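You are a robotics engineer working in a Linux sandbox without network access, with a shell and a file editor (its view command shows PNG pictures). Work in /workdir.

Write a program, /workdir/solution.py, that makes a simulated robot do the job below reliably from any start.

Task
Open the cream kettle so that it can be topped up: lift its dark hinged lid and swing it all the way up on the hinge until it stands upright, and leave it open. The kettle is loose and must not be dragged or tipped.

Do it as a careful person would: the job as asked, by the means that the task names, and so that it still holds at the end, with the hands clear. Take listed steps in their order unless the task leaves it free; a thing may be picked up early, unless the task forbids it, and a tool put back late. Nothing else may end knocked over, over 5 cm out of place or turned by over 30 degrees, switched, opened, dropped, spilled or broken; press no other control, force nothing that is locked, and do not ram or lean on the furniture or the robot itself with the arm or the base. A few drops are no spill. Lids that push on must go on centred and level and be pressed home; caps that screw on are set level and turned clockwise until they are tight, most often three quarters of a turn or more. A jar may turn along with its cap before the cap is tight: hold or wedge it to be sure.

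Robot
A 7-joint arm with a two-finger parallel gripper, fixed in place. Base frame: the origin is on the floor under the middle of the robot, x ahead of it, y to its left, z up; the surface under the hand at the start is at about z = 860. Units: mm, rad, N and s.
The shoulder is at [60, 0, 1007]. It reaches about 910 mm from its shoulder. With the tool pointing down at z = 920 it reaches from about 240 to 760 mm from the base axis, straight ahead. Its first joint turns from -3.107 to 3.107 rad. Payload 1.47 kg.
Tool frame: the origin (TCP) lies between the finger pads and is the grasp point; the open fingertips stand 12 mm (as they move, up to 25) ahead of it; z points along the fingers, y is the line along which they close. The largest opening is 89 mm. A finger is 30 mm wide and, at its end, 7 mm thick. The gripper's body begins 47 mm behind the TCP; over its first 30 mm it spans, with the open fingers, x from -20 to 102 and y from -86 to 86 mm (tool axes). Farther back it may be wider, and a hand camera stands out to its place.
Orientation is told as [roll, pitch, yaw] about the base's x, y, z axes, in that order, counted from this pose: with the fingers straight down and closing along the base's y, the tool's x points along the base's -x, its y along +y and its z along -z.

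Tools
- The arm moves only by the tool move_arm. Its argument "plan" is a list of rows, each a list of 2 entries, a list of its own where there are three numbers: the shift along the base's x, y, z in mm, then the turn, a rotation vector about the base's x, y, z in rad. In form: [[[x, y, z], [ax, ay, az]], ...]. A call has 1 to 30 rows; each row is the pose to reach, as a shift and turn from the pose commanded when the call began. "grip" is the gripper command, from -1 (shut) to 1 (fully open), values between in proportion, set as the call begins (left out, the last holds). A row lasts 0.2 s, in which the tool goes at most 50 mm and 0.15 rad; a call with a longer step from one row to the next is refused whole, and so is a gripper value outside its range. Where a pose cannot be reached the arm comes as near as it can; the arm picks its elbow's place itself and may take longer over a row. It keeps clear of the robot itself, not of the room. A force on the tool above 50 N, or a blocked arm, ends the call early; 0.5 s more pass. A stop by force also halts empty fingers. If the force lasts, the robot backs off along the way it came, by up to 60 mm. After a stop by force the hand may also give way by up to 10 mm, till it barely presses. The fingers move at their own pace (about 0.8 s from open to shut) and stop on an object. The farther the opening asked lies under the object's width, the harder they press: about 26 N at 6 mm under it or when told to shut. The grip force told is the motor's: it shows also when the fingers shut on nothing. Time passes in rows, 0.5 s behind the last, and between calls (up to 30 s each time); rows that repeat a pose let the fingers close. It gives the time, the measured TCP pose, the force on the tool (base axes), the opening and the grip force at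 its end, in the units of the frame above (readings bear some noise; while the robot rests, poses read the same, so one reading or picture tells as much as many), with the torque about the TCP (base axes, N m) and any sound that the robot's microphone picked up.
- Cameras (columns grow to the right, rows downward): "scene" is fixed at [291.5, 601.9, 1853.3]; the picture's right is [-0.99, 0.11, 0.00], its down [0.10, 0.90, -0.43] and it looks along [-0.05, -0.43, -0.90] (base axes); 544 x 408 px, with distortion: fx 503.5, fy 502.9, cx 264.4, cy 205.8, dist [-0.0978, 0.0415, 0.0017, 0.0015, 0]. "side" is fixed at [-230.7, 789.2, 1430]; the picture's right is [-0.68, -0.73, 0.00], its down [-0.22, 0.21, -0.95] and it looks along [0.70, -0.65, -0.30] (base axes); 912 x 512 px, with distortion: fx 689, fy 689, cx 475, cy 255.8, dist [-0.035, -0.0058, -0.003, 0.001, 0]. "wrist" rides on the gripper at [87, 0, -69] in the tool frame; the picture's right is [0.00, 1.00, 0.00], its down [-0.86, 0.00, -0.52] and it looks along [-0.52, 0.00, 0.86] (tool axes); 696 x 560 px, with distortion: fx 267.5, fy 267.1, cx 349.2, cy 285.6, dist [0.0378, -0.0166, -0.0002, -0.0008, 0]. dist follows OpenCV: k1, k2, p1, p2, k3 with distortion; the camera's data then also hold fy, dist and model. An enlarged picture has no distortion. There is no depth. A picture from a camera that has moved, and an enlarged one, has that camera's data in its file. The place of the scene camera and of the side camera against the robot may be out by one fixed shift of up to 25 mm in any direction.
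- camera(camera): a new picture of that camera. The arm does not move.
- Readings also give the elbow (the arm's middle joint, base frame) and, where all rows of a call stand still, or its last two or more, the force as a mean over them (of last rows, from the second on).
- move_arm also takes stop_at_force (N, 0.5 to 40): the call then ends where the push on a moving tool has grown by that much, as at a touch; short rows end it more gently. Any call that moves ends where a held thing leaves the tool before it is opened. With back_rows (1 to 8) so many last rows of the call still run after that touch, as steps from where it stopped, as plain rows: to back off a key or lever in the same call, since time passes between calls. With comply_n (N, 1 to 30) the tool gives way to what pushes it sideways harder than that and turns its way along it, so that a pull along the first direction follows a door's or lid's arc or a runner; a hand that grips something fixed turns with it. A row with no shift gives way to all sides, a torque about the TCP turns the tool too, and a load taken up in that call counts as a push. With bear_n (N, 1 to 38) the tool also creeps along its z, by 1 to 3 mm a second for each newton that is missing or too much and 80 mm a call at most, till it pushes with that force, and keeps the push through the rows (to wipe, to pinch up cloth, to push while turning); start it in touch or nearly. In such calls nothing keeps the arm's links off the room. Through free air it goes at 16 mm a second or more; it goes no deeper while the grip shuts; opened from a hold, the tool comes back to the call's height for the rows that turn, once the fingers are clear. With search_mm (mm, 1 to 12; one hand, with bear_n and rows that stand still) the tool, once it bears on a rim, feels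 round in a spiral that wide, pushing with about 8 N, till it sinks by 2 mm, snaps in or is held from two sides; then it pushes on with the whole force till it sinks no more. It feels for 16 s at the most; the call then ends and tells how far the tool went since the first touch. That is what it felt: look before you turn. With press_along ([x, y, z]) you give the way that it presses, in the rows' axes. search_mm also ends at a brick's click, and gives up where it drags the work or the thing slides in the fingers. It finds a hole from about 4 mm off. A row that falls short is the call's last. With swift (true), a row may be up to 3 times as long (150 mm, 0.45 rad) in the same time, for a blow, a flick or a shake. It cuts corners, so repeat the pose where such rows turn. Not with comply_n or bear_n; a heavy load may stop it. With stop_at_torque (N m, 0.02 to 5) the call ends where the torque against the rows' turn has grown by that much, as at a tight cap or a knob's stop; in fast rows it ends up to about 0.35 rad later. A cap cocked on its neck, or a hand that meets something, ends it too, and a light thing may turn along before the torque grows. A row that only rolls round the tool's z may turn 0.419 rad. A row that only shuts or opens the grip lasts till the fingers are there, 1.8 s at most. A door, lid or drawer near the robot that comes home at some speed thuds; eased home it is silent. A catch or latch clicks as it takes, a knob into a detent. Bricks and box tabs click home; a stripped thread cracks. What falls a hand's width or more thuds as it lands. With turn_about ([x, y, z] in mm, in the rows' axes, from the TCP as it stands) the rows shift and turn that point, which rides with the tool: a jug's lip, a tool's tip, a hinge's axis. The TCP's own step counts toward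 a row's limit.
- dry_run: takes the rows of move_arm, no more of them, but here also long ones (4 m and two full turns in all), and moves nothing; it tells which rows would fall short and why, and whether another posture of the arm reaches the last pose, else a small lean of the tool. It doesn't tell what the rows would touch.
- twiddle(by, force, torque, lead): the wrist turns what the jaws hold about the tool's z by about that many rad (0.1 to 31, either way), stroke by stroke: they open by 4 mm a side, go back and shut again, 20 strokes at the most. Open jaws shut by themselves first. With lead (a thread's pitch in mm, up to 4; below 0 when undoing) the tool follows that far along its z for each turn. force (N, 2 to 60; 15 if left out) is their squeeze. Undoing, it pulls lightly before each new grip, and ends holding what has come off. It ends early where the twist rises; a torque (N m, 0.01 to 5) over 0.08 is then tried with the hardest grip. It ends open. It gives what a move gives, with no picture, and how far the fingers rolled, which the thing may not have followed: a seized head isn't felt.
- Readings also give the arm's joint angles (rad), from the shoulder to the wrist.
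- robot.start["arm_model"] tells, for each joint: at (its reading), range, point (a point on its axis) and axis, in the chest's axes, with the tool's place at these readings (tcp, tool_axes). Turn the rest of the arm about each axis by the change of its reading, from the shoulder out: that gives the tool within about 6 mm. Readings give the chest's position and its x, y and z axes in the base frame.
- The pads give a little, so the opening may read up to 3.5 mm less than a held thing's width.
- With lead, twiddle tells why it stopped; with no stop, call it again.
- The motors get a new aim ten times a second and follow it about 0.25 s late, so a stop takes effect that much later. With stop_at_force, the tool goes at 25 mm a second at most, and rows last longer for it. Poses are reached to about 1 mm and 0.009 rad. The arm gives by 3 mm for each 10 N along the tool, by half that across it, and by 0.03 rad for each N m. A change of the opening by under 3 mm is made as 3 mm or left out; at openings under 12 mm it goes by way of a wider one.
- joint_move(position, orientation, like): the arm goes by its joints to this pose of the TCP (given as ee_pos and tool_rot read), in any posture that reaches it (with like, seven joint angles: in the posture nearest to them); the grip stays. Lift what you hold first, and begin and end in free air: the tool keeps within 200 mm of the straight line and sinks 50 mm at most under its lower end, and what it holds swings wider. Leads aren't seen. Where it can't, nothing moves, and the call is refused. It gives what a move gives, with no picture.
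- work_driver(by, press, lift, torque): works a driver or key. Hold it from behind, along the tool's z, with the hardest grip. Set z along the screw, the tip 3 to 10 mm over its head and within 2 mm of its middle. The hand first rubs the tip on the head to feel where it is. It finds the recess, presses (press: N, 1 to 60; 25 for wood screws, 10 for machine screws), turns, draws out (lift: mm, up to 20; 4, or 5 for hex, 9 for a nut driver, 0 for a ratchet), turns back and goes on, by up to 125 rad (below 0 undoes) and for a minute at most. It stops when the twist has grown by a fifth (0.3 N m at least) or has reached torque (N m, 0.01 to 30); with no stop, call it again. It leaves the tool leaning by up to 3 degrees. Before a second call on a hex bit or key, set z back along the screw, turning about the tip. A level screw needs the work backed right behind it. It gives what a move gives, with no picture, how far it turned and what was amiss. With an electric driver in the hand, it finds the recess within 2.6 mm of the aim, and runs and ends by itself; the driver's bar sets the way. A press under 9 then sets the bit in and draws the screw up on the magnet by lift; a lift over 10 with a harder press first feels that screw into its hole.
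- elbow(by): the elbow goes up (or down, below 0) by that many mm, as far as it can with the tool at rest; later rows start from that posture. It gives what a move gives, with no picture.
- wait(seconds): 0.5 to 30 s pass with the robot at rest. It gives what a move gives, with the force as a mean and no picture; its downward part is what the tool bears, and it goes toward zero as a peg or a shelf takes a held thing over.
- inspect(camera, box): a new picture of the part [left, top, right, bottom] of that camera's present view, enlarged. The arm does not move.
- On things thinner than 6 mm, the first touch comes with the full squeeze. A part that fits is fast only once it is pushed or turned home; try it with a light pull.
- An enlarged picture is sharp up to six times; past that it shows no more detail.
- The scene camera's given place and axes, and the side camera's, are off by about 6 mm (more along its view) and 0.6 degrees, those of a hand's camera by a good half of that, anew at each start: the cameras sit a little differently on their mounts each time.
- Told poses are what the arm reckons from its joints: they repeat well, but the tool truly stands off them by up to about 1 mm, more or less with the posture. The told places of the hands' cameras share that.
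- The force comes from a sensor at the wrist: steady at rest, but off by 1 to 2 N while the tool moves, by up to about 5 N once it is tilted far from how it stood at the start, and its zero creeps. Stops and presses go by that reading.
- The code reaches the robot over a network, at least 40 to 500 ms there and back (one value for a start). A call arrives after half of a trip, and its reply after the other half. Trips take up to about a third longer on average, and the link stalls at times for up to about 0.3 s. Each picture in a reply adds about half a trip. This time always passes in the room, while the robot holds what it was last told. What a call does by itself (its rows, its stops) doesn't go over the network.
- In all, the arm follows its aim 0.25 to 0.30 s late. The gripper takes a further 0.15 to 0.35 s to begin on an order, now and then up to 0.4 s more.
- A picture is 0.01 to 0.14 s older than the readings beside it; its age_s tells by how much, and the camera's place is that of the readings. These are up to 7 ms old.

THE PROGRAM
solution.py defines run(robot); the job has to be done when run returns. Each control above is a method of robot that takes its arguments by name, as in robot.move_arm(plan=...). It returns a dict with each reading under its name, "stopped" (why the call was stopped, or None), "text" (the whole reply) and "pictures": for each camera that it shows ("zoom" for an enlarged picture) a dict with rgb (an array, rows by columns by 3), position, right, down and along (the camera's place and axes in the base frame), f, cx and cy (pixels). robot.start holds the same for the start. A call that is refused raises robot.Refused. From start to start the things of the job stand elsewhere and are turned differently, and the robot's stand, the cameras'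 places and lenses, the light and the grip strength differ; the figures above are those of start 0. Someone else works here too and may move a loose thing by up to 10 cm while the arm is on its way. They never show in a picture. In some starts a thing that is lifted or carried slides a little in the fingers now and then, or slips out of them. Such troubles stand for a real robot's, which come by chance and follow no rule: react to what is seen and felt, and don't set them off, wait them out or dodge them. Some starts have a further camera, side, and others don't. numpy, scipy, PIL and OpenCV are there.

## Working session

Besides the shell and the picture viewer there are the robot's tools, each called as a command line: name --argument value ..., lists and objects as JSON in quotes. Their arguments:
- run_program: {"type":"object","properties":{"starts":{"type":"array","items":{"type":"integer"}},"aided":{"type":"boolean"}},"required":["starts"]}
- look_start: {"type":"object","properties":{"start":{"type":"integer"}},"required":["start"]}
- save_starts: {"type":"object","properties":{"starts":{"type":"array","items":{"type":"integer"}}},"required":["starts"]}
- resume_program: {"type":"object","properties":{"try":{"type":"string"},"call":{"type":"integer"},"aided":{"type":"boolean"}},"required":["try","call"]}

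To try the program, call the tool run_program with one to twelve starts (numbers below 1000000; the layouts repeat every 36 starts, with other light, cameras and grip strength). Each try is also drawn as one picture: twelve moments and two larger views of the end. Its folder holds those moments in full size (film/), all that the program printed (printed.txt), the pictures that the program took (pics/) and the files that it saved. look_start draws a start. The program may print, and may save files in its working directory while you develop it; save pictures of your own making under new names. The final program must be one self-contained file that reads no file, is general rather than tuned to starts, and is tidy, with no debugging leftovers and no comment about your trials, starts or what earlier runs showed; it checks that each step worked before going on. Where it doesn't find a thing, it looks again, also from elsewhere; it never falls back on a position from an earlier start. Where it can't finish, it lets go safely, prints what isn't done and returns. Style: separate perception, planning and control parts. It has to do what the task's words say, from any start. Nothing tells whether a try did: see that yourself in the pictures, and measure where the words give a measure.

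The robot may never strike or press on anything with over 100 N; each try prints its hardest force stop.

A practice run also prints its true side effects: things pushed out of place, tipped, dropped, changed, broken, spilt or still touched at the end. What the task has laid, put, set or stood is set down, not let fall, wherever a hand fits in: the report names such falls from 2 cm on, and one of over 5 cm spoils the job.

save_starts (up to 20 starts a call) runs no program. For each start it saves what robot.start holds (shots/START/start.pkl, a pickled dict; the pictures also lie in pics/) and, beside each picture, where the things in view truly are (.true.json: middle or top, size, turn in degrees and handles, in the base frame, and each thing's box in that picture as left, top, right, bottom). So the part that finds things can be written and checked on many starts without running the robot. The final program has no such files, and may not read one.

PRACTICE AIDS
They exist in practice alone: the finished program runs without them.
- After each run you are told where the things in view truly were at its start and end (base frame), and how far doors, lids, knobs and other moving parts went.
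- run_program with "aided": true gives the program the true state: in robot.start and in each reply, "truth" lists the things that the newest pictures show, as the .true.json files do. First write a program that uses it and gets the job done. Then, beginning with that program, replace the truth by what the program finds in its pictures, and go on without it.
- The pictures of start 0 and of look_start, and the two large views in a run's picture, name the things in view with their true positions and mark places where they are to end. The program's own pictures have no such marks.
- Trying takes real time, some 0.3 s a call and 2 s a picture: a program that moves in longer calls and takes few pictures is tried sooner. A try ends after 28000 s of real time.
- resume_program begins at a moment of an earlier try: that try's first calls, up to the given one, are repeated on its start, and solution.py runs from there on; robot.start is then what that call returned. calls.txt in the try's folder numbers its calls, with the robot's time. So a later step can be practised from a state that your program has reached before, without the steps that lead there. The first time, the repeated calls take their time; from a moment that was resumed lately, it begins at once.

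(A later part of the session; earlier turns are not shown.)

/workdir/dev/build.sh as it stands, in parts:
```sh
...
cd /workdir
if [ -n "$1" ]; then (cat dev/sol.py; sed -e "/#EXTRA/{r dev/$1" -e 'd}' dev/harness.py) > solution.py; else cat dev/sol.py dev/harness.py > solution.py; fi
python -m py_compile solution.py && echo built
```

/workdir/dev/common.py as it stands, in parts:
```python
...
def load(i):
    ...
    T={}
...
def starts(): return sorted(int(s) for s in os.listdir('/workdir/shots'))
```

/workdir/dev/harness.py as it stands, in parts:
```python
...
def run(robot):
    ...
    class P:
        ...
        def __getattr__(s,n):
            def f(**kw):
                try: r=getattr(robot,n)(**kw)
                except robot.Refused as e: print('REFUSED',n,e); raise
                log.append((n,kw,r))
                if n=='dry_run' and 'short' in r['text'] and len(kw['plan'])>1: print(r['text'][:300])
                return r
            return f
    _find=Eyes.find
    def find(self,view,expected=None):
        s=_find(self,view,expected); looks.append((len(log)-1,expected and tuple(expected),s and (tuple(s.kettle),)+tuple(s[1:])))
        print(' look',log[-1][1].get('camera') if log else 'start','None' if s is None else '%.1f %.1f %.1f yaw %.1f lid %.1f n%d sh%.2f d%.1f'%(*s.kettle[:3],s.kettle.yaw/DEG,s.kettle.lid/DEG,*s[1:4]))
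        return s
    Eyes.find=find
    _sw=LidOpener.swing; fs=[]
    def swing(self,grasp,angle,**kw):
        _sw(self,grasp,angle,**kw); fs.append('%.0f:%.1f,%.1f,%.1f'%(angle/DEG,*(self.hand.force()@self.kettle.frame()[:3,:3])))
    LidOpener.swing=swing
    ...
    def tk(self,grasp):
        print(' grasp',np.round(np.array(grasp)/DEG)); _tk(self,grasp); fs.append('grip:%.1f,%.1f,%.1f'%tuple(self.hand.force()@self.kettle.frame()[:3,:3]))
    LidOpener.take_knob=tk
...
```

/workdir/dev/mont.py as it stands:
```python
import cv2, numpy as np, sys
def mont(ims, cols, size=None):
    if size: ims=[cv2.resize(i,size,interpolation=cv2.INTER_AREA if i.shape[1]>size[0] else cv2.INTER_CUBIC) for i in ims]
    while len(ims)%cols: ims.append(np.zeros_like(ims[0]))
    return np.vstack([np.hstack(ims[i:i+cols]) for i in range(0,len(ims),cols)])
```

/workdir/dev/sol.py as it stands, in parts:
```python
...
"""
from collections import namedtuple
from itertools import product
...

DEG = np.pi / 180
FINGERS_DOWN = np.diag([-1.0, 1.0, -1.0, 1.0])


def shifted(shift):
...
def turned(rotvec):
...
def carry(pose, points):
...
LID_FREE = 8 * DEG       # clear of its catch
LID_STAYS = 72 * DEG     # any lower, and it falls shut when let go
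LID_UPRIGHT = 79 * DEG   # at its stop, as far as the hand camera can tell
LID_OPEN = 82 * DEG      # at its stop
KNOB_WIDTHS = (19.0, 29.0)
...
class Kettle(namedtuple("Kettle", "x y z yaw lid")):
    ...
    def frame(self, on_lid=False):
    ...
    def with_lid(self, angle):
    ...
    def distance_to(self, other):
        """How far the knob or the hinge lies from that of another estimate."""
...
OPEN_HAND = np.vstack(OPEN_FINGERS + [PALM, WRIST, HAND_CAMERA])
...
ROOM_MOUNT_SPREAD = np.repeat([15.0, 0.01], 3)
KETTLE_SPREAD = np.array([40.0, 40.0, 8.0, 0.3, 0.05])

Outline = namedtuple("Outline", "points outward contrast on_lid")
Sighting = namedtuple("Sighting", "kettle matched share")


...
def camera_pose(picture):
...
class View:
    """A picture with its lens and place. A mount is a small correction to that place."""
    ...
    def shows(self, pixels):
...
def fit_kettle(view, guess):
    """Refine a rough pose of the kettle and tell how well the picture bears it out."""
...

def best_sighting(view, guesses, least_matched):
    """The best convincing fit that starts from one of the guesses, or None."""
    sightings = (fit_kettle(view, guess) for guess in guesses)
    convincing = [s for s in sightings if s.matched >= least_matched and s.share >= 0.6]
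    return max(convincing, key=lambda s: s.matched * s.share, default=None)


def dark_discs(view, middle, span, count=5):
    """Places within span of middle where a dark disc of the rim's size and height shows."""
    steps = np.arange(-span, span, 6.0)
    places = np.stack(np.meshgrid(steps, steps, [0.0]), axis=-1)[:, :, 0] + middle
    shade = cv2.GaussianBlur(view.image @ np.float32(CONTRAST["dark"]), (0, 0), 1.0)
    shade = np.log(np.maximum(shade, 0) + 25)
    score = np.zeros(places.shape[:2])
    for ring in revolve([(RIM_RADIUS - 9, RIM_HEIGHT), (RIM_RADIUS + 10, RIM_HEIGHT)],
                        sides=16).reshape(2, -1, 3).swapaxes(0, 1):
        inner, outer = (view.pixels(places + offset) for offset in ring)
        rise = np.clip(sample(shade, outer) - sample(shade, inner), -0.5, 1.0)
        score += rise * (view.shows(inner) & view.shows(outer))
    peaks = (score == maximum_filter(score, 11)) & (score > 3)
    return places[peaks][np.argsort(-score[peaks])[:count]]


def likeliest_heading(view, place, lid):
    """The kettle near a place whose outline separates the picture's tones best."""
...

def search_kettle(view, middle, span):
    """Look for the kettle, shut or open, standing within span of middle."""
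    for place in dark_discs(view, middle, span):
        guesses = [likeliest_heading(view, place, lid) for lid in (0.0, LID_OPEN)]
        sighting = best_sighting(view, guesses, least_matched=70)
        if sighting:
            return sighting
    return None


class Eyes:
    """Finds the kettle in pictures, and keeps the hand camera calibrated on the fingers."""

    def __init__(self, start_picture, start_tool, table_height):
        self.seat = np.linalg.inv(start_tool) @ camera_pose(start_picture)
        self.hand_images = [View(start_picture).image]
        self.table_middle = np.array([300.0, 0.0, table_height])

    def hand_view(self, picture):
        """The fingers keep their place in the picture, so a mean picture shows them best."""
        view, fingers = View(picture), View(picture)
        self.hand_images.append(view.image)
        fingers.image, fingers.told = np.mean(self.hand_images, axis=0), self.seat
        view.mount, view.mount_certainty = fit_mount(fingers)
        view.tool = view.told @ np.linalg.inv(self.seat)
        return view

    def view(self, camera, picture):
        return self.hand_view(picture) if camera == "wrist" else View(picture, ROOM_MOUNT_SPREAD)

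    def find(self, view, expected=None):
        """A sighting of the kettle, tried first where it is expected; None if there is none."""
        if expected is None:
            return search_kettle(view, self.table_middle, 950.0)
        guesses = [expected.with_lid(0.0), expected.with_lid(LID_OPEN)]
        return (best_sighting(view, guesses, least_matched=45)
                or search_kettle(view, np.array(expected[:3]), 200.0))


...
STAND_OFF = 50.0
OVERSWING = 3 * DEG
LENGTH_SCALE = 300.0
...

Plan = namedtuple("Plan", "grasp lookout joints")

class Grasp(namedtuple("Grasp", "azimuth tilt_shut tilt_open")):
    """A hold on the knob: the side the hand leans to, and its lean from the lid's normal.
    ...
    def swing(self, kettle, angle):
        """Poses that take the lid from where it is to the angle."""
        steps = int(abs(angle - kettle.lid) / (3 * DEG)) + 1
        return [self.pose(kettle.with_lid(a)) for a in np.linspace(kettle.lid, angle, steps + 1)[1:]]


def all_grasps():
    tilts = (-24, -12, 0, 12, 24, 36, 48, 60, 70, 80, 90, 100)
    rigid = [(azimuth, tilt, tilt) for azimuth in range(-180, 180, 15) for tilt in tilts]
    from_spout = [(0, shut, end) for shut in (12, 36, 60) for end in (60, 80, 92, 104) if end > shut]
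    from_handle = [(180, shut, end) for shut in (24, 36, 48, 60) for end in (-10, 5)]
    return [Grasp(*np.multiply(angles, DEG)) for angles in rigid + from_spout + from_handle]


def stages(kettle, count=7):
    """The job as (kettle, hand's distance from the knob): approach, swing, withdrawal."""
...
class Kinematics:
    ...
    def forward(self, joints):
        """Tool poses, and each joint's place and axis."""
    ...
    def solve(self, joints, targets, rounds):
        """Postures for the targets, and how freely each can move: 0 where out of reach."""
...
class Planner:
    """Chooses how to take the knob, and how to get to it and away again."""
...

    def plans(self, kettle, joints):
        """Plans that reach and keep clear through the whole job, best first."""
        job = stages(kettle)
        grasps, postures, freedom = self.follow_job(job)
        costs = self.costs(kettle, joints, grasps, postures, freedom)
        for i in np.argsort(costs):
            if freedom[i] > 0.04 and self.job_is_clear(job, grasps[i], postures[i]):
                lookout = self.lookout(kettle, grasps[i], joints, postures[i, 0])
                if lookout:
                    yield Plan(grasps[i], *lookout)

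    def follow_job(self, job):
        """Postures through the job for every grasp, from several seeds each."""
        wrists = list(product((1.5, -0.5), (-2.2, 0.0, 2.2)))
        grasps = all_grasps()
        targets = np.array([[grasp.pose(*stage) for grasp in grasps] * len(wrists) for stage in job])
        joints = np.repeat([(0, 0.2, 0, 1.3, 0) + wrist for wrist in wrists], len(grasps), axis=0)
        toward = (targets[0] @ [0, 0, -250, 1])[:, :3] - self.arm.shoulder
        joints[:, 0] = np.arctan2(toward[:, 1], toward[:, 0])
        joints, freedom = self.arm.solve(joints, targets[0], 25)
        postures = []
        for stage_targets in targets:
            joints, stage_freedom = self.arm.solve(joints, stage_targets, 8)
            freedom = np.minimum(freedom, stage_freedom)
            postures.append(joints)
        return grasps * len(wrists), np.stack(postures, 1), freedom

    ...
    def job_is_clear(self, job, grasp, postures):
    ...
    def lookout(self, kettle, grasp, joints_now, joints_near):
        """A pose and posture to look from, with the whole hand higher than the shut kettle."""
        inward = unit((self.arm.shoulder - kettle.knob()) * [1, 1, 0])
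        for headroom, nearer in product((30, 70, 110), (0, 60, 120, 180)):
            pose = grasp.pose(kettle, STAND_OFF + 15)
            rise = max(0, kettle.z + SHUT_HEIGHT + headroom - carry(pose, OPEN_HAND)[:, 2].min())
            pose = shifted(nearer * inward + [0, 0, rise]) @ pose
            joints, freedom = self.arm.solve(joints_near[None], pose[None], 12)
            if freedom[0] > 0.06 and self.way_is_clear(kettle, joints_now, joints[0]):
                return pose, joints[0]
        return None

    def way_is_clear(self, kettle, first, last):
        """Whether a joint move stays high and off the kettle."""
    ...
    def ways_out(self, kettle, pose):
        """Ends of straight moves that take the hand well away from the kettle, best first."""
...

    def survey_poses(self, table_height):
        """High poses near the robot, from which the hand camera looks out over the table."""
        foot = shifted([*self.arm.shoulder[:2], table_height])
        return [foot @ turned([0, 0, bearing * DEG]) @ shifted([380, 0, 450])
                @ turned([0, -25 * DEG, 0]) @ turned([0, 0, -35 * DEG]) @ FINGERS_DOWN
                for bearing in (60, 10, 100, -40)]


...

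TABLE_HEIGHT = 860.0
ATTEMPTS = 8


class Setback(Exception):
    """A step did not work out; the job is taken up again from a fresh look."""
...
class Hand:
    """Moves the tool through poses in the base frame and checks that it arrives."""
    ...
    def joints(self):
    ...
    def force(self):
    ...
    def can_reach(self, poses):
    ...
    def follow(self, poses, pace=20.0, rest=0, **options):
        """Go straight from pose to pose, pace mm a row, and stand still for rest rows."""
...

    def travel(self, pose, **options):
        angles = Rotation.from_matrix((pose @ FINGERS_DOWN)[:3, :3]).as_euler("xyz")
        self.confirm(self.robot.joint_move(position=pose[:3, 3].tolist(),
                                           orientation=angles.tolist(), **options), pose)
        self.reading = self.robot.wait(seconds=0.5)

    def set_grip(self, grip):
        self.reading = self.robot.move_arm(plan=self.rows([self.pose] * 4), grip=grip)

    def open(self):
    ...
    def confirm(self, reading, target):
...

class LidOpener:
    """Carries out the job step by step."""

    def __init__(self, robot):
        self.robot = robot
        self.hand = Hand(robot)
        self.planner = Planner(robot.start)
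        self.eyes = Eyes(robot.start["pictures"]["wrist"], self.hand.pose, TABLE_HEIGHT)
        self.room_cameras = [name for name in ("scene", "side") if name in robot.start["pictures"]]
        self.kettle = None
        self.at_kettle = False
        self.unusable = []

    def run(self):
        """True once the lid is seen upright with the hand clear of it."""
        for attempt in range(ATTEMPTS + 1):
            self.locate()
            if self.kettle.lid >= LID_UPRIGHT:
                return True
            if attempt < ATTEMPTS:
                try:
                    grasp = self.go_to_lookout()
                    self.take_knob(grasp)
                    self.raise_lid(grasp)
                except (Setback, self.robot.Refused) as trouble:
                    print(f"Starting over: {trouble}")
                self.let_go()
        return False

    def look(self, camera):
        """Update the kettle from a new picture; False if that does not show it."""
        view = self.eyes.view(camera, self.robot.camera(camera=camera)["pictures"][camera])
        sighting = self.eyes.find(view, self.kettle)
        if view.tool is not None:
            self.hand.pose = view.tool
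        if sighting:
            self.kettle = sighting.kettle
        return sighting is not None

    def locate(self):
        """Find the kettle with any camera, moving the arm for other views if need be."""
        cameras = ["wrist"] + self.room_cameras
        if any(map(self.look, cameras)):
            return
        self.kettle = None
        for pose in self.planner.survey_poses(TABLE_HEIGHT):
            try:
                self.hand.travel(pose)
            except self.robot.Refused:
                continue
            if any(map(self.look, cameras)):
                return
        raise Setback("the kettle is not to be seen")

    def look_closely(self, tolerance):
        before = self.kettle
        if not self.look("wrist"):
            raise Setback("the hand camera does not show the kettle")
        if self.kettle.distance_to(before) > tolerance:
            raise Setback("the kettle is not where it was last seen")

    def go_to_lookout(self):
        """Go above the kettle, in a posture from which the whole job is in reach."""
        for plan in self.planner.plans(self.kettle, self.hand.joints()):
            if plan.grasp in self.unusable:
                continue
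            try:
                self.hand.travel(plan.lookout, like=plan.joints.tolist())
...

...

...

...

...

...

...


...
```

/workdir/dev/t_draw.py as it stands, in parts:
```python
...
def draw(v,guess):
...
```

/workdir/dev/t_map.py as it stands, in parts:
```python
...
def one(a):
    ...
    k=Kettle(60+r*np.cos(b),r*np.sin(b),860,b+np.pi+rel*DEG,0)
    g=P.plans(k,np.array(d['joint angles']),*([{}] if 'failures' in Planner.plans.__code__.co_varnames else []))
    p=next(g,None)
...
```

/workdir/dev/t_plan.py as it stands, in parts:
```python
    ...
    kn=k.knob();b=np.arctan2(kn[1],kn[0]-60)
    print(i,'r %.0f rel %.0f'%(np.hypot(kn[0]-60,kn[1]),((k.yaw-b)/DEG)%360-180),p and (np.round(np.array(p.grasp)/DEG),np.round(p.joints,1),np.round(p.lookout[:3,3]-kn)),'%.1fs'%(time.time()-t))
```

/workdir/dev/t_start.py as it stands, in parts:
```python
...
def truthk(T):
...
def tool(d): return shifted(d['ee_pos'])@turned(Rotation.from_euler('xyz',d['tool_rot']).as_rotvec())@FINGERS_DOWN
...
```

View /tmp/m.png

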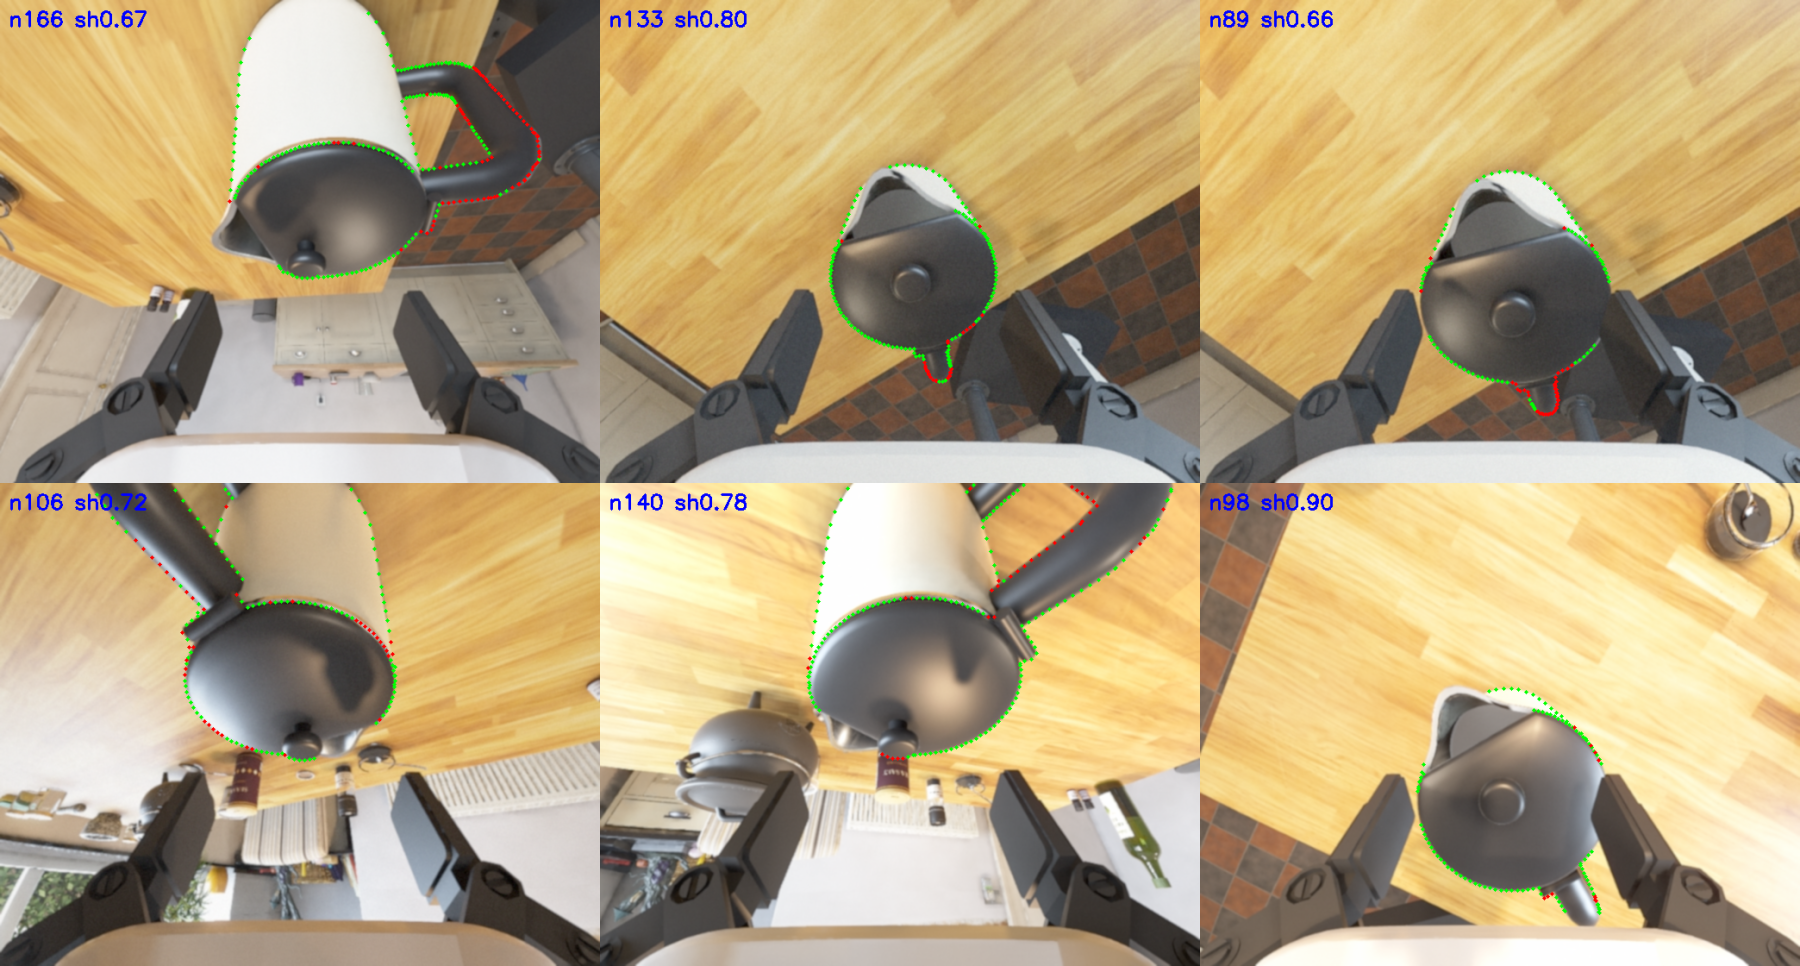

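```bash
cd /workdir/dev; python - <<'E'
s=open('sol.py').read()
def rep(a,b,n=1):
    global s
    assert s.count(a)==n,(a,s.count(a))
    s=s.replace(a,b)
def between(a,b,new):
    global s
    i=s.index(a); j=s.index(b,i) if b else len(s)
    s=s[:i]+new+s[j:]

rep('from collections import namedtuple','from collections import Counter, namedtuple')
between('def best_sighting(','def dark_discs','')
between('def dark_discs','    shade = cv2.Gaussian','''def dark_discs(view, count=5):
    """Places on the table over which a dark disc of the rim's size and height shows."""
    steps = np.arange(-SEARCH_SPAN, SEARCH_SPAN, 6.0)
    places = np.stack(np.meshgrid(steps, steps, [TABLE_HEIGHT]), axis=-1)[:, :, 0]
''')
between('def search_kettle(','class Eyes','''def guesses(view, expected):
    """Rough poses of the kettle, shut and open: first the expected place, then likely ones."""
    lids = (0.0, LID_OPEN)
    if expected is not None:
        yield [expected.with_lid(lid) for lid in lids]
    for place in dark_discs(view):
        yield [likeliest_heading(view, place, lid) for lid in lids]


def find_kettle(view, expected=None):
    """The sighting that explains the picture best, or None if none is convincing."""
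    convincing, best = [], None
    for pair in guesses(view, expected):
        sightings = (fit_kettle(view, guess) for guess in pair)
        convincing += [s for s in sightings if s.matched >= LEAST_MATCHED and s.share >= FAIR_SHARE]
        best = max(convincing, key=lambda s: s.matched * s.share ** 2, default=None)
        if best and best.share >= SURE_SHARE:
            break
    return best


''')
between('class Eyes','    def hand_view','''class Cameras:
    """Turns pictures into views, and keeps the hand camera calibrated on the open fingers."""

    def __init__(self, start_picture, start_tool):
        self.seat = np.linalg.inv(start_tool) @ camera_pose(start_picture)
        self.hand_images = [View(start_picture).image]

''')
between('\n    def find(self','\n\n# ====','')
rep('''KETTLE_SPREAD = np.array([40.0, 40.0, 8.0, 0.3, 0.05])
''','''KETTLE_SPREAD = np.array([40.0, 40.0, 8.0, 0.3, 0.05])
SEARCH_SPAN = 1000.0
# How many points of the outline, and what share of them, have to lie on an edge.
LEAST_MATCHED, FAIR_SHARE, SURE_SHARE = 50, 0.6, 0.85
''')
rep('''DEG = np.pi / 180
''','''DEG = np.pi / 180
TABLE_HEIGHT = 860.0
''')

# ---- planning
rep('OVERSWING = 3 * DEG','OVERSWING = 1 * DEG')
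rep('''Plan = namedtuple("Plan", "grasp lookout joints")''','''Station = namedtuple("Station", "pose joints")
Plan = namedtuple("Plan", "grasp lookout")''')
rep('''steps + 1)[1:]]
''','''steps + 1)[1:]]

    def lid_angle(self, kettle, pose):
        """The angle at which the hand, in this pose, holds the lid."""
        return min(np.arange(0, LID_OPEN, 0.5 * DEG),
                   key=lambda a: np.linalg.norm((self.pose(kettle.with_lid(a)) - pose)[:3, 3]))
''')
rep('''    return [Grasp(*np.multiply(angles, DEG)) for angles in rigid + from_spout + from_handle]''',
'''    from_side = [(side * azimuth, 86, 96) for side in (-1, 1) for azimuth in (45, 60, 75, 90)]
    return [Grasp(*np.multiply(angles, DEG))
            for angles in rigid + from_spout + from_handle + from_side]''')
between('    def plans(','    def follow_job','''    def plans(self, kettle, joints, tried):
        """Plans that reach and keep clear through the whole job, best and least tried first."""
        job = stages(kettle)
        grasps, postures, freedom = self.follow_job(job)
        costs = self.costs(kettle, joints, grasps, postures, freedom)
        for i in np.argsort(costs + [tried[grasp] for grasp in grasps]):
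            if freedom[i] > 0.04 and self.job_is_clear(job, grasps[i], postures[i]):
                lookout = self.lookout(kettle, grasps[i], joints, postures[i, 0])
                if lookout:
                    yield Plan(grasps[i], lookout)

''')
rep('"""A pose and posture to look from, with','"""A station near the grasp to look from, with')
rep('return pose, joints[0]','return Station(pose, joints[0])')
between('    def survey_poses','\n\n# ====','''    def vantage_points(self, kettle):
        """High stations that look out over the table, first toward the kettle if it is known."""
        bearings = list(np.array([80, 40, 0, -40, -80]) * DEG)
        if kettle is not None:
            x, y, _ = kettle[:3] - self.arm.shoulder
            bearings.insert(0, np.arctan2(y, x))
        foot = shifted([*self.arm.shoulder[:2], TABLE_HEIGHT])
        poses = np.array([foot @ turned([0, 0, bearing]) @ shifted([370, 0, 400])
                          @ turned([0, -14 * DEG, 0]) @ FINGERS_DOWN for bearing in bearings])
        seeds = np.array([(bearing, -0.2, 0, 1.4, 0, 1.7, 0) for bearing in bearings])
        return list(map(Station, poses, self.arm.solve(seeds, poses, 25)[0]))
''')

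# ---- control
rep('''TABLE_HEIGHT = 860.0
ATTEMPTS = 8
''','''ATTEMPTS = 8
''')
between('    def travel(self','    def set_grip','''    def travel(self, station):
        """Go to a station by the joints; False, with nothing moved, where there is no way."""
        angles = Rotation.from_matrix((station.pose @ FINGERS_DOWN)[:3, :3]).as_euler("xyz")
        try:
            reading = self.robot.joint_move(position=station.pose[:3, 3].tolist(),
                                            orientation=angles.tolist(),
                                            like=station.joints.tolist())
        except self.robot.Refused:
            return False
        self.confirm(reading, station.pose)
        self.reading = self.robot.wait(seconds=0.5)
        return True

    def go_to_first_in_reach(self, poses):
        for pose in poses:
            if self.can_reach([pose]):
                self.follow([pose], pace=12.0, rest=1)
                return

''')
between('class LidOpener',None,'''class LidOpener:
    """Carries out the job step by step."""

    def __init__(self, robot):
        self.robot = robot
        self.hand = Hand(robot)
        self.planner = Planner(robot.start)
        self.cameras = Cameras(robot.start["pictures"]["wrist"], self.hand.pose)
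        self.room_cameras = [name for name in ("scene", "side") if name in robot.start["pictures"]]
        self.kettle = None
        self.tried = Counter()

    def attempt(self):
        """Do the whole job once; raises Setback unless the lid ends up standing by itself."""
        self.hand.open()
        self.look(*self.room_cameras)
        self.survey()
        grasp = self.go_to_lookout()
        try:
            self.take_knob(grasp)
            self.raise_lid(grasp)
        except (Setback, self.robot.Refused):
            self.lower_lid(grasp)
            raise
        finally:
            self.let_go()
        self.check_lid_stands()

    def look(self, *cameras):
        """Update the kettle from the first of the cameras that shows it; False if none does."""
        for camera in cameras:
            picture = self.robot.camera(camera=camera)["pictures"][camera]
            sighting = find_kettle(self.cameras.view(camera, picture), self.kettle)
            if sighting:
                self.kettle = sighting.kettle
                return True
        return False

    def survey(self):
        """Look from one vantage point after another until the kettle is seen."""
        for station in self.planner.vantage_points(self.kettle):
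            if self.kettle is None or self.planner.way_is_clear(self.kettle, self.hand.joints(),
                                                                station.joints):
                self.hand.travel(station)
            if self.look("wrist", *self.room_cameras):
                return
        raise Setback("the kettle is not to be seen")

    def look_closely(self, tolerance):
        before = self.kettle
        if not self.look("wrist"):
            raise Setback("the hand camera does not show the kettle")
        if self.kettle.distance_to(before) > tolerance:
            raise Setback("the kettle is not where it was last seen")

    def go_to_lookout(self):
        """Go above the kettle, in a posture from which the whole job is in reach."""
        for grasp, lookout in self.planner.plans(self.kettle, self.hand.joints(), self.tried):
            if self.hand.travel(lookout):
                self.tried[grasp] += 1
                self.look_closely(tolerance=30.0)
                if not self.hand.can_reach([grasp.pose(*s) for s in stages(self.kettle, 18)]):
                    raise Setback("the arm cannot follow the lid from this posture")
                return grasp
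        raise Setback("no hold on the knob is in reach")

    def take_knob(self, grasp):
        """Close in on the knob, correcting the aim at each stop, and grip it."""
        for back, tolerance in ((STAND_OFF, 12.0), (STAND_OFF / 2, 8.0), (0.0, 5.0)):
            self.hand.follow([grasp.pose(self.kettle, back)], pace=5.0, rest=1, stop_at_force=4)
            self.look_closely(tolerance)
        self.hand.follow([grasp.pose(self.kettle)], rest=1)
        self.hand.set_grip(-1.0)
        self.check_hold()

    def holds_knob(self):
        return KNOB_WIDTHS[0] < self.hand.reading["grip_width"] < KNOB_WIDTHS[1]

    def check_hold(self):
        if not self.holds_knob():
            raise Setback("the knob is not between the fingers")

    def swing(self, grasp, angle, **options):
        self.hand.follow(grasp.swing(self.kettle, angle), rest=4, **options)
        self.kettle = self.kettle.with_lid(angle)
        self.check_hold()

    def resistance(self):
        """The force on the tool against the lid's opening."""
        return -self.hand.force() @ self.kettle.frame(on_lid=True)[:3, 2]

    def raise_lid(self, grasp):
        """Swing the lid up, and feel for its stop in small steps: little force tips the kettle."""
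        if self.kettle.lid < LID_FREE:
            unloaded = self.resistance()
            self.swing(grasp, LID_FREE, pace=1.5, stop_at_force=18)
            if self.resistance() > unloaded + 6.0:
                raise Setback("the lid does not come off its catch")
        self.swing(grasp, LID_UPRIGHT, stop_at_force=15)
        felt = [self.resistance()]
        for angle in np.linspace(LID_UPRIGHT, LID_OPEN + OVERSWING, 5)[1:]:
            self.swing(grasp, angle)
            if self.resistance() > max(felt) + 1.5:
                return
            felt.append(self.resistance())

    def lower_lid(self, grasp):
        """Ease a lid that is still held back down, so that it does not fall when let go."""
        if self.holds_knob():
            self.kettle = self.kettle.with_lid(grasp.lid_angle(self.kettle, self.hand.pose))
            self.swing(grasp, min(self.kettle.lid, LID_FREE / 2), stop_at_force=15)

    def let_go(self):
        """Open the fingers, back out along them, see how the lid is left, and move well away."""
        self.hand.open()
        self.hand.go_to_first_in_reach(self.hand.pose @ shifted([0, 0, -back])
                                       for back in (STAND_OFF, STAND_OFF / 2))
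        self.look("wrist")
        self.hand.go_to_first_in_reach(self.planner.ways_out(self.kettle, self.hand.pose))

    def check_lid_stands(self):
        if self.kettle.lid < LID_UPRIGHT:
            raise Setback("the lid was left short of upright")
        if not self.look("wrist", *self.room_cameras):
            self.survey()
        if self.kettle.lid < LID_STAYS:
            raise Setback("the lid has fallen shut again")


def run(robot):
    opener = LidOpener(robot)
    for _ in range(ATTEMPTS):
        try:
            opener.attempt()
        except (Setback, robot.Refused) as trouble:
            print(f"Setback: {trouble}")
        else:
            print("The kettle's lid stands open.")
            return
    print("Not done: the kettle's lid has not been seen to stand upright.")
''')
open('sol.py','w').write(s)

h=open('harness.py').read()
i=h.index('    _find=Eyes.find'); j=h.index('    _sw=')
h=h[:i]+'''    global find_kettle
    _find=find_kettle
    def find_kettle(view,expected=None):
        s=_find(view,expected); looks.append((len(log)-1,expected and tuple(expected),s and (tuple(s.kettle),)+tuple(s[1:])))
        print(' ',log[-1][1].get('camera'),'None' if s is None else '%.1f %.1f %.1f y%.1f l%.1f n%d %.2f'%(*s.kettle[:3],s.kettle.yaw/DEG,s.kettle.lid/DEG,*s[1:3]))
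        return s
'''+h[j:]
h=h.replace("'%.0f:%.1f,%.1f,%.1f'%(angle/DEG,*(self.hand.force()@self.kettle.frame()[:3,:3]))","'%.0f:%.1f'%(angle/DEG,self.resistance())").replace("'grip:%.1f,%.1f,%.1f'%tuple(self.hand.force()@self.kettle.frame()[:3,:3])","'grip:%.1f'%self.resistance()")
open('harness.py','w').write(h)
import re
for f in ('t_start.py','t_moved.py','t_draw.py','t_close.py'):
    t=open(f).read()
    t=re.sub(r'Eyes\((.*?),860\)',r'Cameras(\1)',t).replace('E.find(','find_kettle(')
    open(f,'w').write(t)
t=open('t_map.py').read().replace("*([{}] if 'failures' in Planner.plans.__code__.co_varnames else [])","Counter()").replace("np.array(d['joint angles'])","P.vantage_points(k)[0].joints"); open('t_map.py','w').write(t)
t=open('t_plan.py').read().replace("np.array(d['joint angles'])","P.vantage_points(k)[0].joints,Counter()").replace('p.joints','p.lookout.joints').replace('p.lookout[:3','p.lookout.pose[:3'); open('t_plan.py','w').write(t)
E
python - <<'E'
import sys; sys.path.insert(0,'/workdir/dev')
from t_start import *
d,T=load(0);P=Planner(d)
for st in P.vantage_points(truthk(T)): print(st.joints.round(2), P.arm.solve(st.joints[None],st.pose[None],2)[1], carry(st.pose,OPEN_HAND)[:,2].min())
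print(set(tuple(np.round(load(i)[0]['ee_pos'],-1)) for i in starts()))
E
time OMP_NUM_THREADS=1 python t_start.py
```

```text
[ 1.44 -0.43 -0.36  1.63 -0.21  1.68 -2.93] [0.] 1244.727622850693
[ 1.97 -0.43 -0.36  1.63 -0.21  1.68 -2.93] [0.] 1244.727622850693
[ 1.28 -0.43 -0.36  1.63 -0.21  1.68 -2.93] [0.] 1244.727622850693
[ 0.58 -0.43 -0.36  1.63 -0.21  1.68 -2.93] [0.] 1244.727622850693
[-0.12 -0.43 -0.36  1.63 -0.21  1.68 -2.93] [0.] 1244.727622850693
[-0.82 -0.43 -0.36  1.63 -0.21  1.68 -2.93] [0.] 1244.727622850693
{(np.float64(380.0), np.float64(90.0), np.float64(1250.0)), (np.float64(300.0), np.float64(120.0), np.float64(1250.0)), (np.float64(20.0), np.float64(320.0), np.float64(1270.0)), (np.float64(120.0), np.float64(370.0), np.float64(1250.0)), (np.float64(310.0), np.float64(60.0), np.float64(1310.0)), (np.float64(360.0), np.float64(50.0), np.float64(1250.0)), (np.float64(240.0), np.float64(220.0), np.float64(1300.0)), (np.float64(230.0), np.float64(310.0), np.float64(1250.0)), (np.float64(380.0), np.float64(-100.0), np.float64(1250.0)), (np.float64(430.0), np.float64(-40.0), np.float64(1250.0)), (np.float64(50.0), np.float64(320.0), np.float64(1250.0)), (np.float64(310.0), np.float64(220.0), np.float64(1280.0)), (np.float64(360.0), np.float64(160.0), np.float64(1250.0)), (np.float64(340.0), np.float64(190.0), np.float64(1250.0)), (np.float64(270.0), np.float64(180.0), np.float64(1320.0)), (np.float64(110.0), np.float64(380.0), np.float64(1250.0)), (np.float64(60.0), np.float64(310.0), np.float64(1280.0)), (np.float64(320.0), np.float64(230.0), np.float64(1290.0)), (np.float64(20.0), np.float64(380.0), np.float64(1250.0)), (np.float64(300.0), np.float64(120.0), np.float64(1270.0)), (np.float64(210.0), np.float64(330.0), np.float64(1280.0)), (np.float64(280.0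), np.float64(160.0), np.float64(1310.0)), (np.float64(320.0), np.float64(230.0), np.float64(1250.0)), (np.float64(70.0), np.float64(310.0), np.float64(1250.0)), (np.float64(340.0), np.float64(260.0), np.float64(1250.0)), (np.float64(120.0), np.float64(300.0), np.float64(1300.0)), (np.float64(320.0), np.float64(30.0), np.float64(1280.0)), (np.float64(20.0), np.float64(320.0), np.float64(1250.0)), (np.float64(340.0), np.float64(200.0), np.float64(1250.0)), (np.float64(70.0), np.float64(310.0), np.float64(1280.0)), (np.float64(290.0), np.float64(140.0), np.float64(1290.0)), (np.float64(90.0), np.float64(310.0), np.float64(1290.0)), (np.float64(310.0), np.float64(250.0), np.float64(1280.0)), (np.float64(180.0), np.float64(260.0), np.float64(1330.0)), (np.float64(10.0), np.float64(320.0), np.float64(1250.0)), (np.float64(150.0), np.float64(360.0), np.float64(1250.0)), (np.float64(320.0), np.float64(220.0), np.float64(1290.0))}
 0   -7.7   -5.0    4.5 |  -0.6  -0.3  n176 sh0.95      1.3s NONE                                                 5.2s   -2.8   -0.3   -0.9 |   0.1   0.1  n181 sh0.80      4.8s [-0.7 -1.6 -5.1]
 1    3.2   -4.2    1.4 |   0.4   1.1  n204 sh0.98      1.1s    8.3    2.2    1.8 |  -0.0  -0.2  n201 sh0.94      1.2s    2.2   -1.2   -0.9 |  -1.5  -0.8  n113 sh0.95      1.2s [-2.8  0.4 -8.7]
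 2   -2.5    5.3    2.0 |  -0.3   0.1  n213 sh0.96      1.2s  -11.2    1.4    2.2 |   0.2   0.3  n196 sh0.84      4.7s   -1.9   -0.0    0.0 |   0.3   0.4  n138 sh0.96      1.2s [-1.7  0.3  0.6]
 3   -0.5   -3.8    3.5 |  -0.3   1.3  n192 sh0.93      1.1s  -13.0   -3.7   -0.3 |  -1.3   0.5  n224 sh0.75      5.0s   -0.4    0.9    0.0 |   0.4   0.1  n162 sh0.99      1.2s [-0.9  3.2 -0.9]
 4    7.0    6.4   -2.1 |  -0.7  -0.2  n227 sh1.00      1.2s   10.4    5.2    1.2 |  -0.0  -0.5  n189 sh0.89      2.1s NONE                                                 4.8s [1.  1.5 2. ]
 5    4.7   -7.4    1.7 |   0.4  -1.2  n196 sh0.94      1.2s   -3.2   -1.3    2.8 |  -0.1   0.7  n224 sh1.00      1.2s   -0.8   -2.3    3.1 |   0.3  -0.5  n126 sh0.96      1.2s [ 2.5 -1.3  1.3]
 6    4.8    0.3    2.8 |  -0.1   0.8  n188 sh0.83      4.8s  -10.6    7.2    1.1 |  -1.0   0.3  n218 sh0.74      4.8s   -1.0    0.4   -1.4 |   0.2  -0.1  n203 sh0.95      1.2s [-3.2 -0.1 -0.5]
 7   -8.6    2.0    3.2 |  -0.3  -0.9  n221 sh0.97      1.1s   -2.3    2.9    2.3 |  -0.0   0.1  n124 sh0.99      2.0s NONE                                                 4.7s [-3.9 -3.7  4.9]
 8    6.6   -5.6    1.5 |   0.4  -1.8  n194 sh0.93      1.1s    2.7   -5.5    2.1 |  -1.3   0.1  n202 sh0.80      4.8s   -5.2   -0.0    0.4 |   0.0   0.9  n154 sh0.97      2.1s [-0.9  0.6  2.7]
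 9   -8.6   -0.0    0.2 |  -0.5   0.4  n201 sh0.97      1.2s   -0.4   -6.8    0.8 |   0.0  -0.5  n210 sh0.95      1.2s   -0.4   -0.2   -0.6 |   0.8   0.4  n131 sh0.98      2.1s [ 0.5 -1.8 -2.4]
10    6.3  -10.6    2.5 |   0.1  -0.2  n193 sh0.92      1.1s   -0.0   13.7    3.0 |  -0.4   0.0  n250 sh0.96      1.1s NONE                                                 4.8s [ 0.  -2.7 -7.7]
11   -1.3  -11.6    3.9 |  -0.3   1.2  n173 sh0.95      1.2s   -5.1   -7.1    3.7 |   0.0  -0.5  n195 sh0.80      5.1s   -0.4   -1.9    1.2 |   0.1  -0.7  n216 sh0.97      1.3s [-5.2  0.5  2.8]
12   -4.3  -10.0    1.4 |  -0.6   0.8  n176 sh0.96      1.2s NONE                                                 5.1s   -2.8   -1.0    1.6 |  -0.0  -0.5  n231 sh0.92      1.3s [-4.8 -0.2 -5.9]
13   13.7   -7.2    3.1 |  -0.4  -0.7  n206 sh0.96      1.2s    7.9   -3.6    1.9 |   0.3  -0.4  n194 sh0.92      1.2s   -2.8   -0.6   -0.6 |   0.2   1.0  n109 sh0.86      1.3s [ 3.1  1.5 -1. ]
14   -2.4    0.4   -1.9 |   0.1   1.6  n191 sh0.98      1.2s    3.4    0.9    3.1 |   0.2   0.2  n245 sh0.96      1.2s    1.6    0.6   -3.2 |  -0.3  -0.5  n136 sh0.96      1.2s [ 2.3 -0.2  0.9]
15 NONE                                                 5.1s NONE                                                 4.9s   -1.0   -0.6    0.3 |   0.0  -0.1  n222 sh0.97      1.2s [-0.4 -0.6 -1.3]
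16   -0.8   -4.8    4.8 |   0.7   1.2  n182 sh0.97      1.2s   -2.3   -5.8    3.3 |   0.1   0.3  n183 sh0.88      1.2s NONE                                                 5.0s [1.4 0.8 2.2]
17   -5.6   -7.3    0.1 |  -0.1  -0.1  n203 sh0.97      1.2s   -4.7   -3.3    1.8 |   0.1   0.8  n258 sh0.88      1.3s NONE                                                 5.3s [-1.  -1.5 -1.2]
18   -2.8   -3.2    2.4 |  -0.7  -0.9  n201 sh0.99      1.3s   -3.0   -7.3    4.3 |  -0.6  -0.5  n166 sh0.86      1.2s   -3.2   -1.2    0.4 |  -0.4   0.6  n142 sh0.85      2.3s [-0.5 -0.9  4.7]
19   -3.7    0.1    3.1 |   0.2  -0.8  n221 sh0.99      1.2s   -6.7    7.6    3.1 |  -0.4  -0.2  n222 sh0.92      1.3s   -1.1   -0.7   -1.2 |  -0.8  -0.5  n194 sh0.88      1.3s [ 4.   3.1 -7.2]
20    0.9   -7.5    3.1 |  -0.2  -0.1  n202 sh0.96      1.2s   10.7   -1.2    3.7 |  -0.3   0.5  n197 sh0.80      5.3s   -2.4   -1.4    1.2 |  -0.1  -0.8  n237 sh0.95      1.3s [ 2.3 -1.  -4.5]
21   13.1   -0.7    1.7 |  -0.5  -0.6  n189 sh0.97      1.3s   13.1    4.5    2.5 |  -0.3   0.4  n122 sh0.70      5.2s    0.0    0.6   -2.7 |  -0.4   0.6  n223 sh0.83      5.2s [ 0.1 -2.2  2.8]
22    8.2  -10.4    0.7 |   0.1  -1.5  n224 sh0.99      1.2s   -5.6  -11.5    2.7 |  -2.5   1.2  n167 sh0.63      5.4s    3.9    2.5   -7.2 |  -0.3   0.2  n 97 sh0.91      1.2s [-1.7  1.7  2.6]
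23   -4.3   -0.0    3.7 |  -0.7   0.1  n214 sh0.99      1.2s    9.6   -0.6    2.3 |  -0.6   0.4  n189 sh0.90      1.2s   -0.4    0.6   -1.9 |  -0.3  -0.9  n187 sh0.83      5.1s [0.6 2.7 5.6]
36   -3.8   -3.3    1.6 |   0.7  -0.1  n187 sh0.94      1.2s   -9.9   -0.6    3.4 |   0.3  -0.1  n228 sh0.92      1.2s   -1.4   -1.1    0.9 |   0.6   0.3  n214 sh0.96      1.3s [-0.9  1.7  4.5]
37    1.3   -1.2    0.5 |   0.4  -1.3  n204 sh0.98      1.2s    5.1    4.6    3.0 |  -0.5   0.1  n175 sh0.94      1.2s   -2.0    1.8    0.6 |   0.5   0.6  n209 sh0.90      1.2s [ 0.3  3.  -0.9]
38   -1.8    4.5    1.1 |   0.3   1.3  n174 sh0.95      1.2s NONE                                                 5.2s   -0.7   -1.2   -0.0 |   0.1   0.5  n221 sh0.98      1.3s [ 0.5 -1.3 -0.5]
39    0.2   10.2    3.9 |   0.9   2.5  n203 sh0.97      1.2s    7.9   -1.3    2.2 |  -0.2  -0.1  n266 sh0.92      1.2s   -1.0   -1.1   -0.1 |   0.3  -0.2  n213 sh0.95      2.2s [ 0.3 -0.9 -5.4]
40    3.5   -5.8    3.1 |  -0.1   0.1  n222 sh1.00      1.2s   -0.4   -6.4    3.1 |   0.1  -0.1  n103 sh0.74      4.8s   -0.3   -3.6    0.1 |   0.4   0.8  n154 sh1.00      1.2s [-1.2  1.2  2.7]
41  -10.6    0.6    0.0 |   0.5   0.6  n224 sh0.98      1.1s   -8.7   -5.5    2.9 |   0.1   0.2  n206 sh0.95      1.1s    2.8    2.5   -1.5 |   0.4   0.2  n184 sh0.87      1.1s [ 1.7 -0.5  1.1]
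42   -4.0  -11.8    2.1 |   0.0  -0.5  n206 sh0.97      1.1s   -9.4   -9.0    1.7 |   0.2  -0.4  n244 sh0.96      1.1s   -3.0   -2.0   -1.2 |  -0.0  -0.2  n220 sh0.92      1.2s [-1.1 -1.3 -3.1]
43    4.8   -7.6    5.0 |  -0.3  -0.8  n197 sh0.94      1.1s    7.8   -1.0    2.6 |   0.1  -0.6  n241 sh0.93      1.2s   -0.9   -1.8    0.6 |   0.1  -0.3  n243 sh0.96      1.2s [ 3.5  1.5 -8.1]
44   -1.3  -12.2    4.4 |   0.3  -0.5  n200 sh0.95      1.1s   -4.5   -3.0    2.5 |   0.1   0.1  n203 sh0.86      1.1s    0.1   -1.7    0.6 |   0.0  -0.2  n204 sh0.98      3.0s [ 1.8 -2.5  3.5]
45   -0.9    8.1    2.2 |   0.4   0.4  n184 sh0.97      1.1s   -1.4    6.2    2.5 |  -0.0   0.0  n250 sh0.97      1.2s   -2.9   -0.6    1.2 |   0.5   0.4  n252 sh0.95      1.2s [ 0.4 -4.7  3.2]
46   -4.9   -0.8    4.0 |  -0.8  -2.1  n186 sh0.93      1.1s    4.3    1.5    2.8 |  -0.1  -0.3  n287 sh0.95      1.2s NONE                                                 4.9s [0.6 3.7 4.7]
47    5.4    1.1    4.4 |  -0.5  -1.2  n204 sh0.98      1.2s    5.7   -8.6    3.3 |   0.1  -0.0  n265 sh0.96      1.2s   -0.7   -4.2    0.3 |  -0.2   1.0  n207 sh0.94      1.2s [0.9 1.3 0.8]
48  -10.8   10.7    3.1 |   0.2  -0.4  n202 sh0.96      1.1s   -8.7    3.4    2.0 |  -0.1  -3.4  n138 sh0.62      4.7s   -4.3    1.0   -1.2 |   0.1  -0.9  n178 sh0.95      1.2s [-1.9  1.   1.4]
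49    2.2   -1.9    2.9 |   0.6   1.1  n179 sh0.96      1.1s NONE                                                 4.6s   -4.2   -2.0   -1.1 |   0.1  77.1  n130 sh0.81      4.7s [-3.5 -3.8  0.8]
50    0.2   -5.1   -1.1 |   0.0   0.2  n163 sh0.93      1.1s   -0.9   -4.0    3.0 |   0.3  -0.0  n244 sh0.95      1.2s   -4.4   -1.7    1.6 |  -0.5   1.3  n149 sh0.93      1.2s [ 0.2 -0.6  2.8]
51    0.5   10.4    2.8 |   0.6   1.7  n194 sh0.96      1.2s    1.0    7.6    2.0 | -14.2   0.2  n 80 sh0.68      4.7s   -2.5    0.2    0.9 |  -0.0  -0.4  n207 sh0.93      1.2s [2.4 3.8 2.9]
real	4m16.615s
user	4m19.295s
sys	0m1.653s
```

```bash
cd /workdir/dev; python - <<'E'
s=open('sol.py').read()
a=s.index("        poses = np.array([foot @ turned([0, 0, bearing])"); b=s.index("        return list(map(Station")
s=s[:a]+'''        aslant = (turned([0, 0, 12 * DEG]) @ shifted([370, 0, 420]) @ turned([0, -25 * DEG, 0])
                  @ turned([0, 0, -70 * DEG]) @ FINGERS_DOWN)
        poses = np.array([foot @ turned([0, 0, bearing]) @ aslant for bearing in bearings])
        seeds = np.array([(bearing + 0.2, -0.4, 0, 1.6, 0, 1.5, -1.9) for bearing in bearings])
'''+s[b:]
s=s.replace("        self.look(*self.room_cameras)\n","        self.look(*self.room_cameras, \"wrist\")\n")
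open('sol.py','w').write(s)
E
python - <<'E'
import sys; sys.path.insert(0,'/workdir/dev')
from t_draw import *
d,T=load(0);P=Planner(d)
for st in P.vantage_points(truthk(T))[:2]: print(st.joints.round(2), P.arm.solve(st.joints[None],st.pose[None],2)[1], carry(st.pose,OPEN_HAND)[:,2].min())
print([ (i,np.round(load(i)[0]['joint angles'],1)[[0,6]].tolist()) for i in starts()])
d,T=load(49);k=truthk(T);E=Cameras(d['pictures']['wrist'],tool(d));v=E.view('wrist',d['pictures']['wrist'])
cv2.imwrite('/tmp/m.png',mont([draw(v,k),draw(v,k.with_lid(LID_OPEN))],2))
E
cd /workdir; cat dev/sol.py - > solution.py <<'E'

def run(robot):
    o=LidOpener(robot); A=o.planner.arm
    v=o.planner.vantage_points(None)[1]
    print(o.hand.travel(v), o.hand.joints())
    for q7 in (0.5,1.0,1.5,2.1,2.8):
        for base in (v.joints,np.array([1.2,0.0,-0.1,1.2,-0.4,1.7,0])):
            q=base.copy(); q[6]=q7; t=o.hand.reading['time']
            print(q7,o.hand.travel(Station(A.forward(q[None])[0][0],q)),o.hand.joints(),round(o.hand.reading['time']-t,1),o.hand.travel(v), o.hand.joints())
E
```

```text
[ 1.07 -0.53  0.    1.76  0.    1.47 -1.92] [0.38373496] 1246.3053215564819
[ 1.6  -0.53  0.    1.76  0.    1.47 -1.92] [0.38373496] 1246.3053215564819
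[(0, [1.7, -1.5]), (1, [-2.1, 2.1]), (2, [1.4, -1.7]), (3, [1.5, -2.4]), (4, [1.6, -2.4]), (5, [0.7, -2.4]), (6, [0.8, -2.3]), (7, [1.2, -2.4]), (8, [1.5, -1.6]), (9, [1.3, -1.8]), (10, [1.5, -2.4]), (11, [1.5, -2.4]), (12, [1.2, -2.4]), (13, [1.3, -1.8]), (14, [1.4, -1.7]), (15, [1.1, -2.0]), (16, [0.7, -2.4]), (17, [1.0, -2.5]), (18, [1.5, -1.6]), (19, [0.9, -2.4]), (20, [1.6, -1.5]), (21, [1.0, -2.4]), (22, [2.1, -1.3]), (23, [1.1, -2.4]), (36, [0.7, -2.4]), (37, [0.7, -2.4]), (38, [0.8, -2.4]), (39, [-1.9, 2.4]), (40, [0.8, -2.4]), (41, [1.7, -1.5]), (42, [1.4, -1.8]), (43, [1.1, -2.1]), (44, [0.6, -2.5]), (45, [1.4, -2.4]), (46, [2.0, -1.3]), (47, [1.6, -2.3]), (48, [1.5, -1.6]), (49, [1.0, -2.0]), (50, [1.4, -1.7]), (51, [1.4, -1.7])]
```

run_program --starts '[0]' --aided true

```text
start 0: the program ran to its end; ended at 131 s after 42 calls; force stops 0; side effects: none; picture: runs/011_start0/film.png
truly, at the start (base frame, mm): kettle lid middle [414.0, 407.0, 1059.0], turned to -0.0 degrees (shut 0.0, open 82.0); kettle middle [433.0, 386.0, 958.0], turned -46.0 degrees
truly, at the end (base frame, mm): kettle lid middle [414.0, 407.0, 1059.0], turned to -0.0 degrees (shut 0.0, open 82.0); kettle middle [433.0, 386.0, 958.0], turned -46.0 degrees; kettle switch middle [380.0, 302.0, 882.0], turned to -0.0 degrees (shut 0.0, open 14.0)
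truly, parts that move: kettle lid turns from 0 (shut) to 82 (open) degrees: -0 at the start, -0 to -0 on the way, -0 at the end; kettle switch turns from 0 (shut) to 14 (open) degrees: -0 at the start, -0 to -0 on the way, -0 at the end
True [ 0.901 -0.522  0.003  1.759  0.003  1.471 -1.925]
0.5 True [ 0.848 -0.525  0.035  1.763  0.026  1.468  0.476] 5.2 True [ 0.93  -0.52  -0.012  1.759 -0.01   1.47  -1.906]
0.5 True [ 1.07   0.002  0.03   1.196 -0.4    1.703  0.494] 5.2 True [ 0.906 -0.529  0.003  1.77   0.     1.459 -1.915]
1.0 True [ 0.836 -0.524  0.044  1.763  0.03   1.466  0.974] 5.7 True [ 0.929 -0.529 -0.01   1.77  -0.012  1.461 -1.906]
1.0 True [ 1.107  0.005 -0.005  1.192 -0.401  1.707  0.998] 5.7 True [ 0.901 -0.525  0.005  1.765  0.002  1.464 -1.92 ]
1.5 True [ 0.831 -0.525  0.042  1.765  0.04   1.466  1.466] 6.3 True [ 0.911 -0.524 -0.002  1.765  0.     1.464 -1.918]
1.5 True [ 1.004  0.007  0.096  1.189 -0.398  1.707  1.494] 6.3 True [ 0.904 -0.524  0.002  1.763  0.002  1.47  -1.922]
2.1 True [ 0.873 -0.525  0.021  1.763  0.017  1.466  2.087] 7.0 True [ 0.909 -0.522 -0.002  1.761  0.002  1.47  -1.922]
2.1 True [ 0.995  0.     0.105  1.201 -0.398  1.698  2.096] 7.0 True [ 0.909 -0.524  0.     1.763  0.     1.468 -1.916]
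2.8 True [ 0.815 -0.524  0.054  1.761  0.044  1.47   2.765] 7.7 True [ 0.913 -0.531 -0.002  1.77  -0.003  1.459 -1.915]
2.8 True [ 1.005  0.007  0.098  1.19  -0.403  1.709  2.8  ] 7.7 True [ 0.902 -0.529  0.003  1.77   0.002  1.461 -1.92 ]
```

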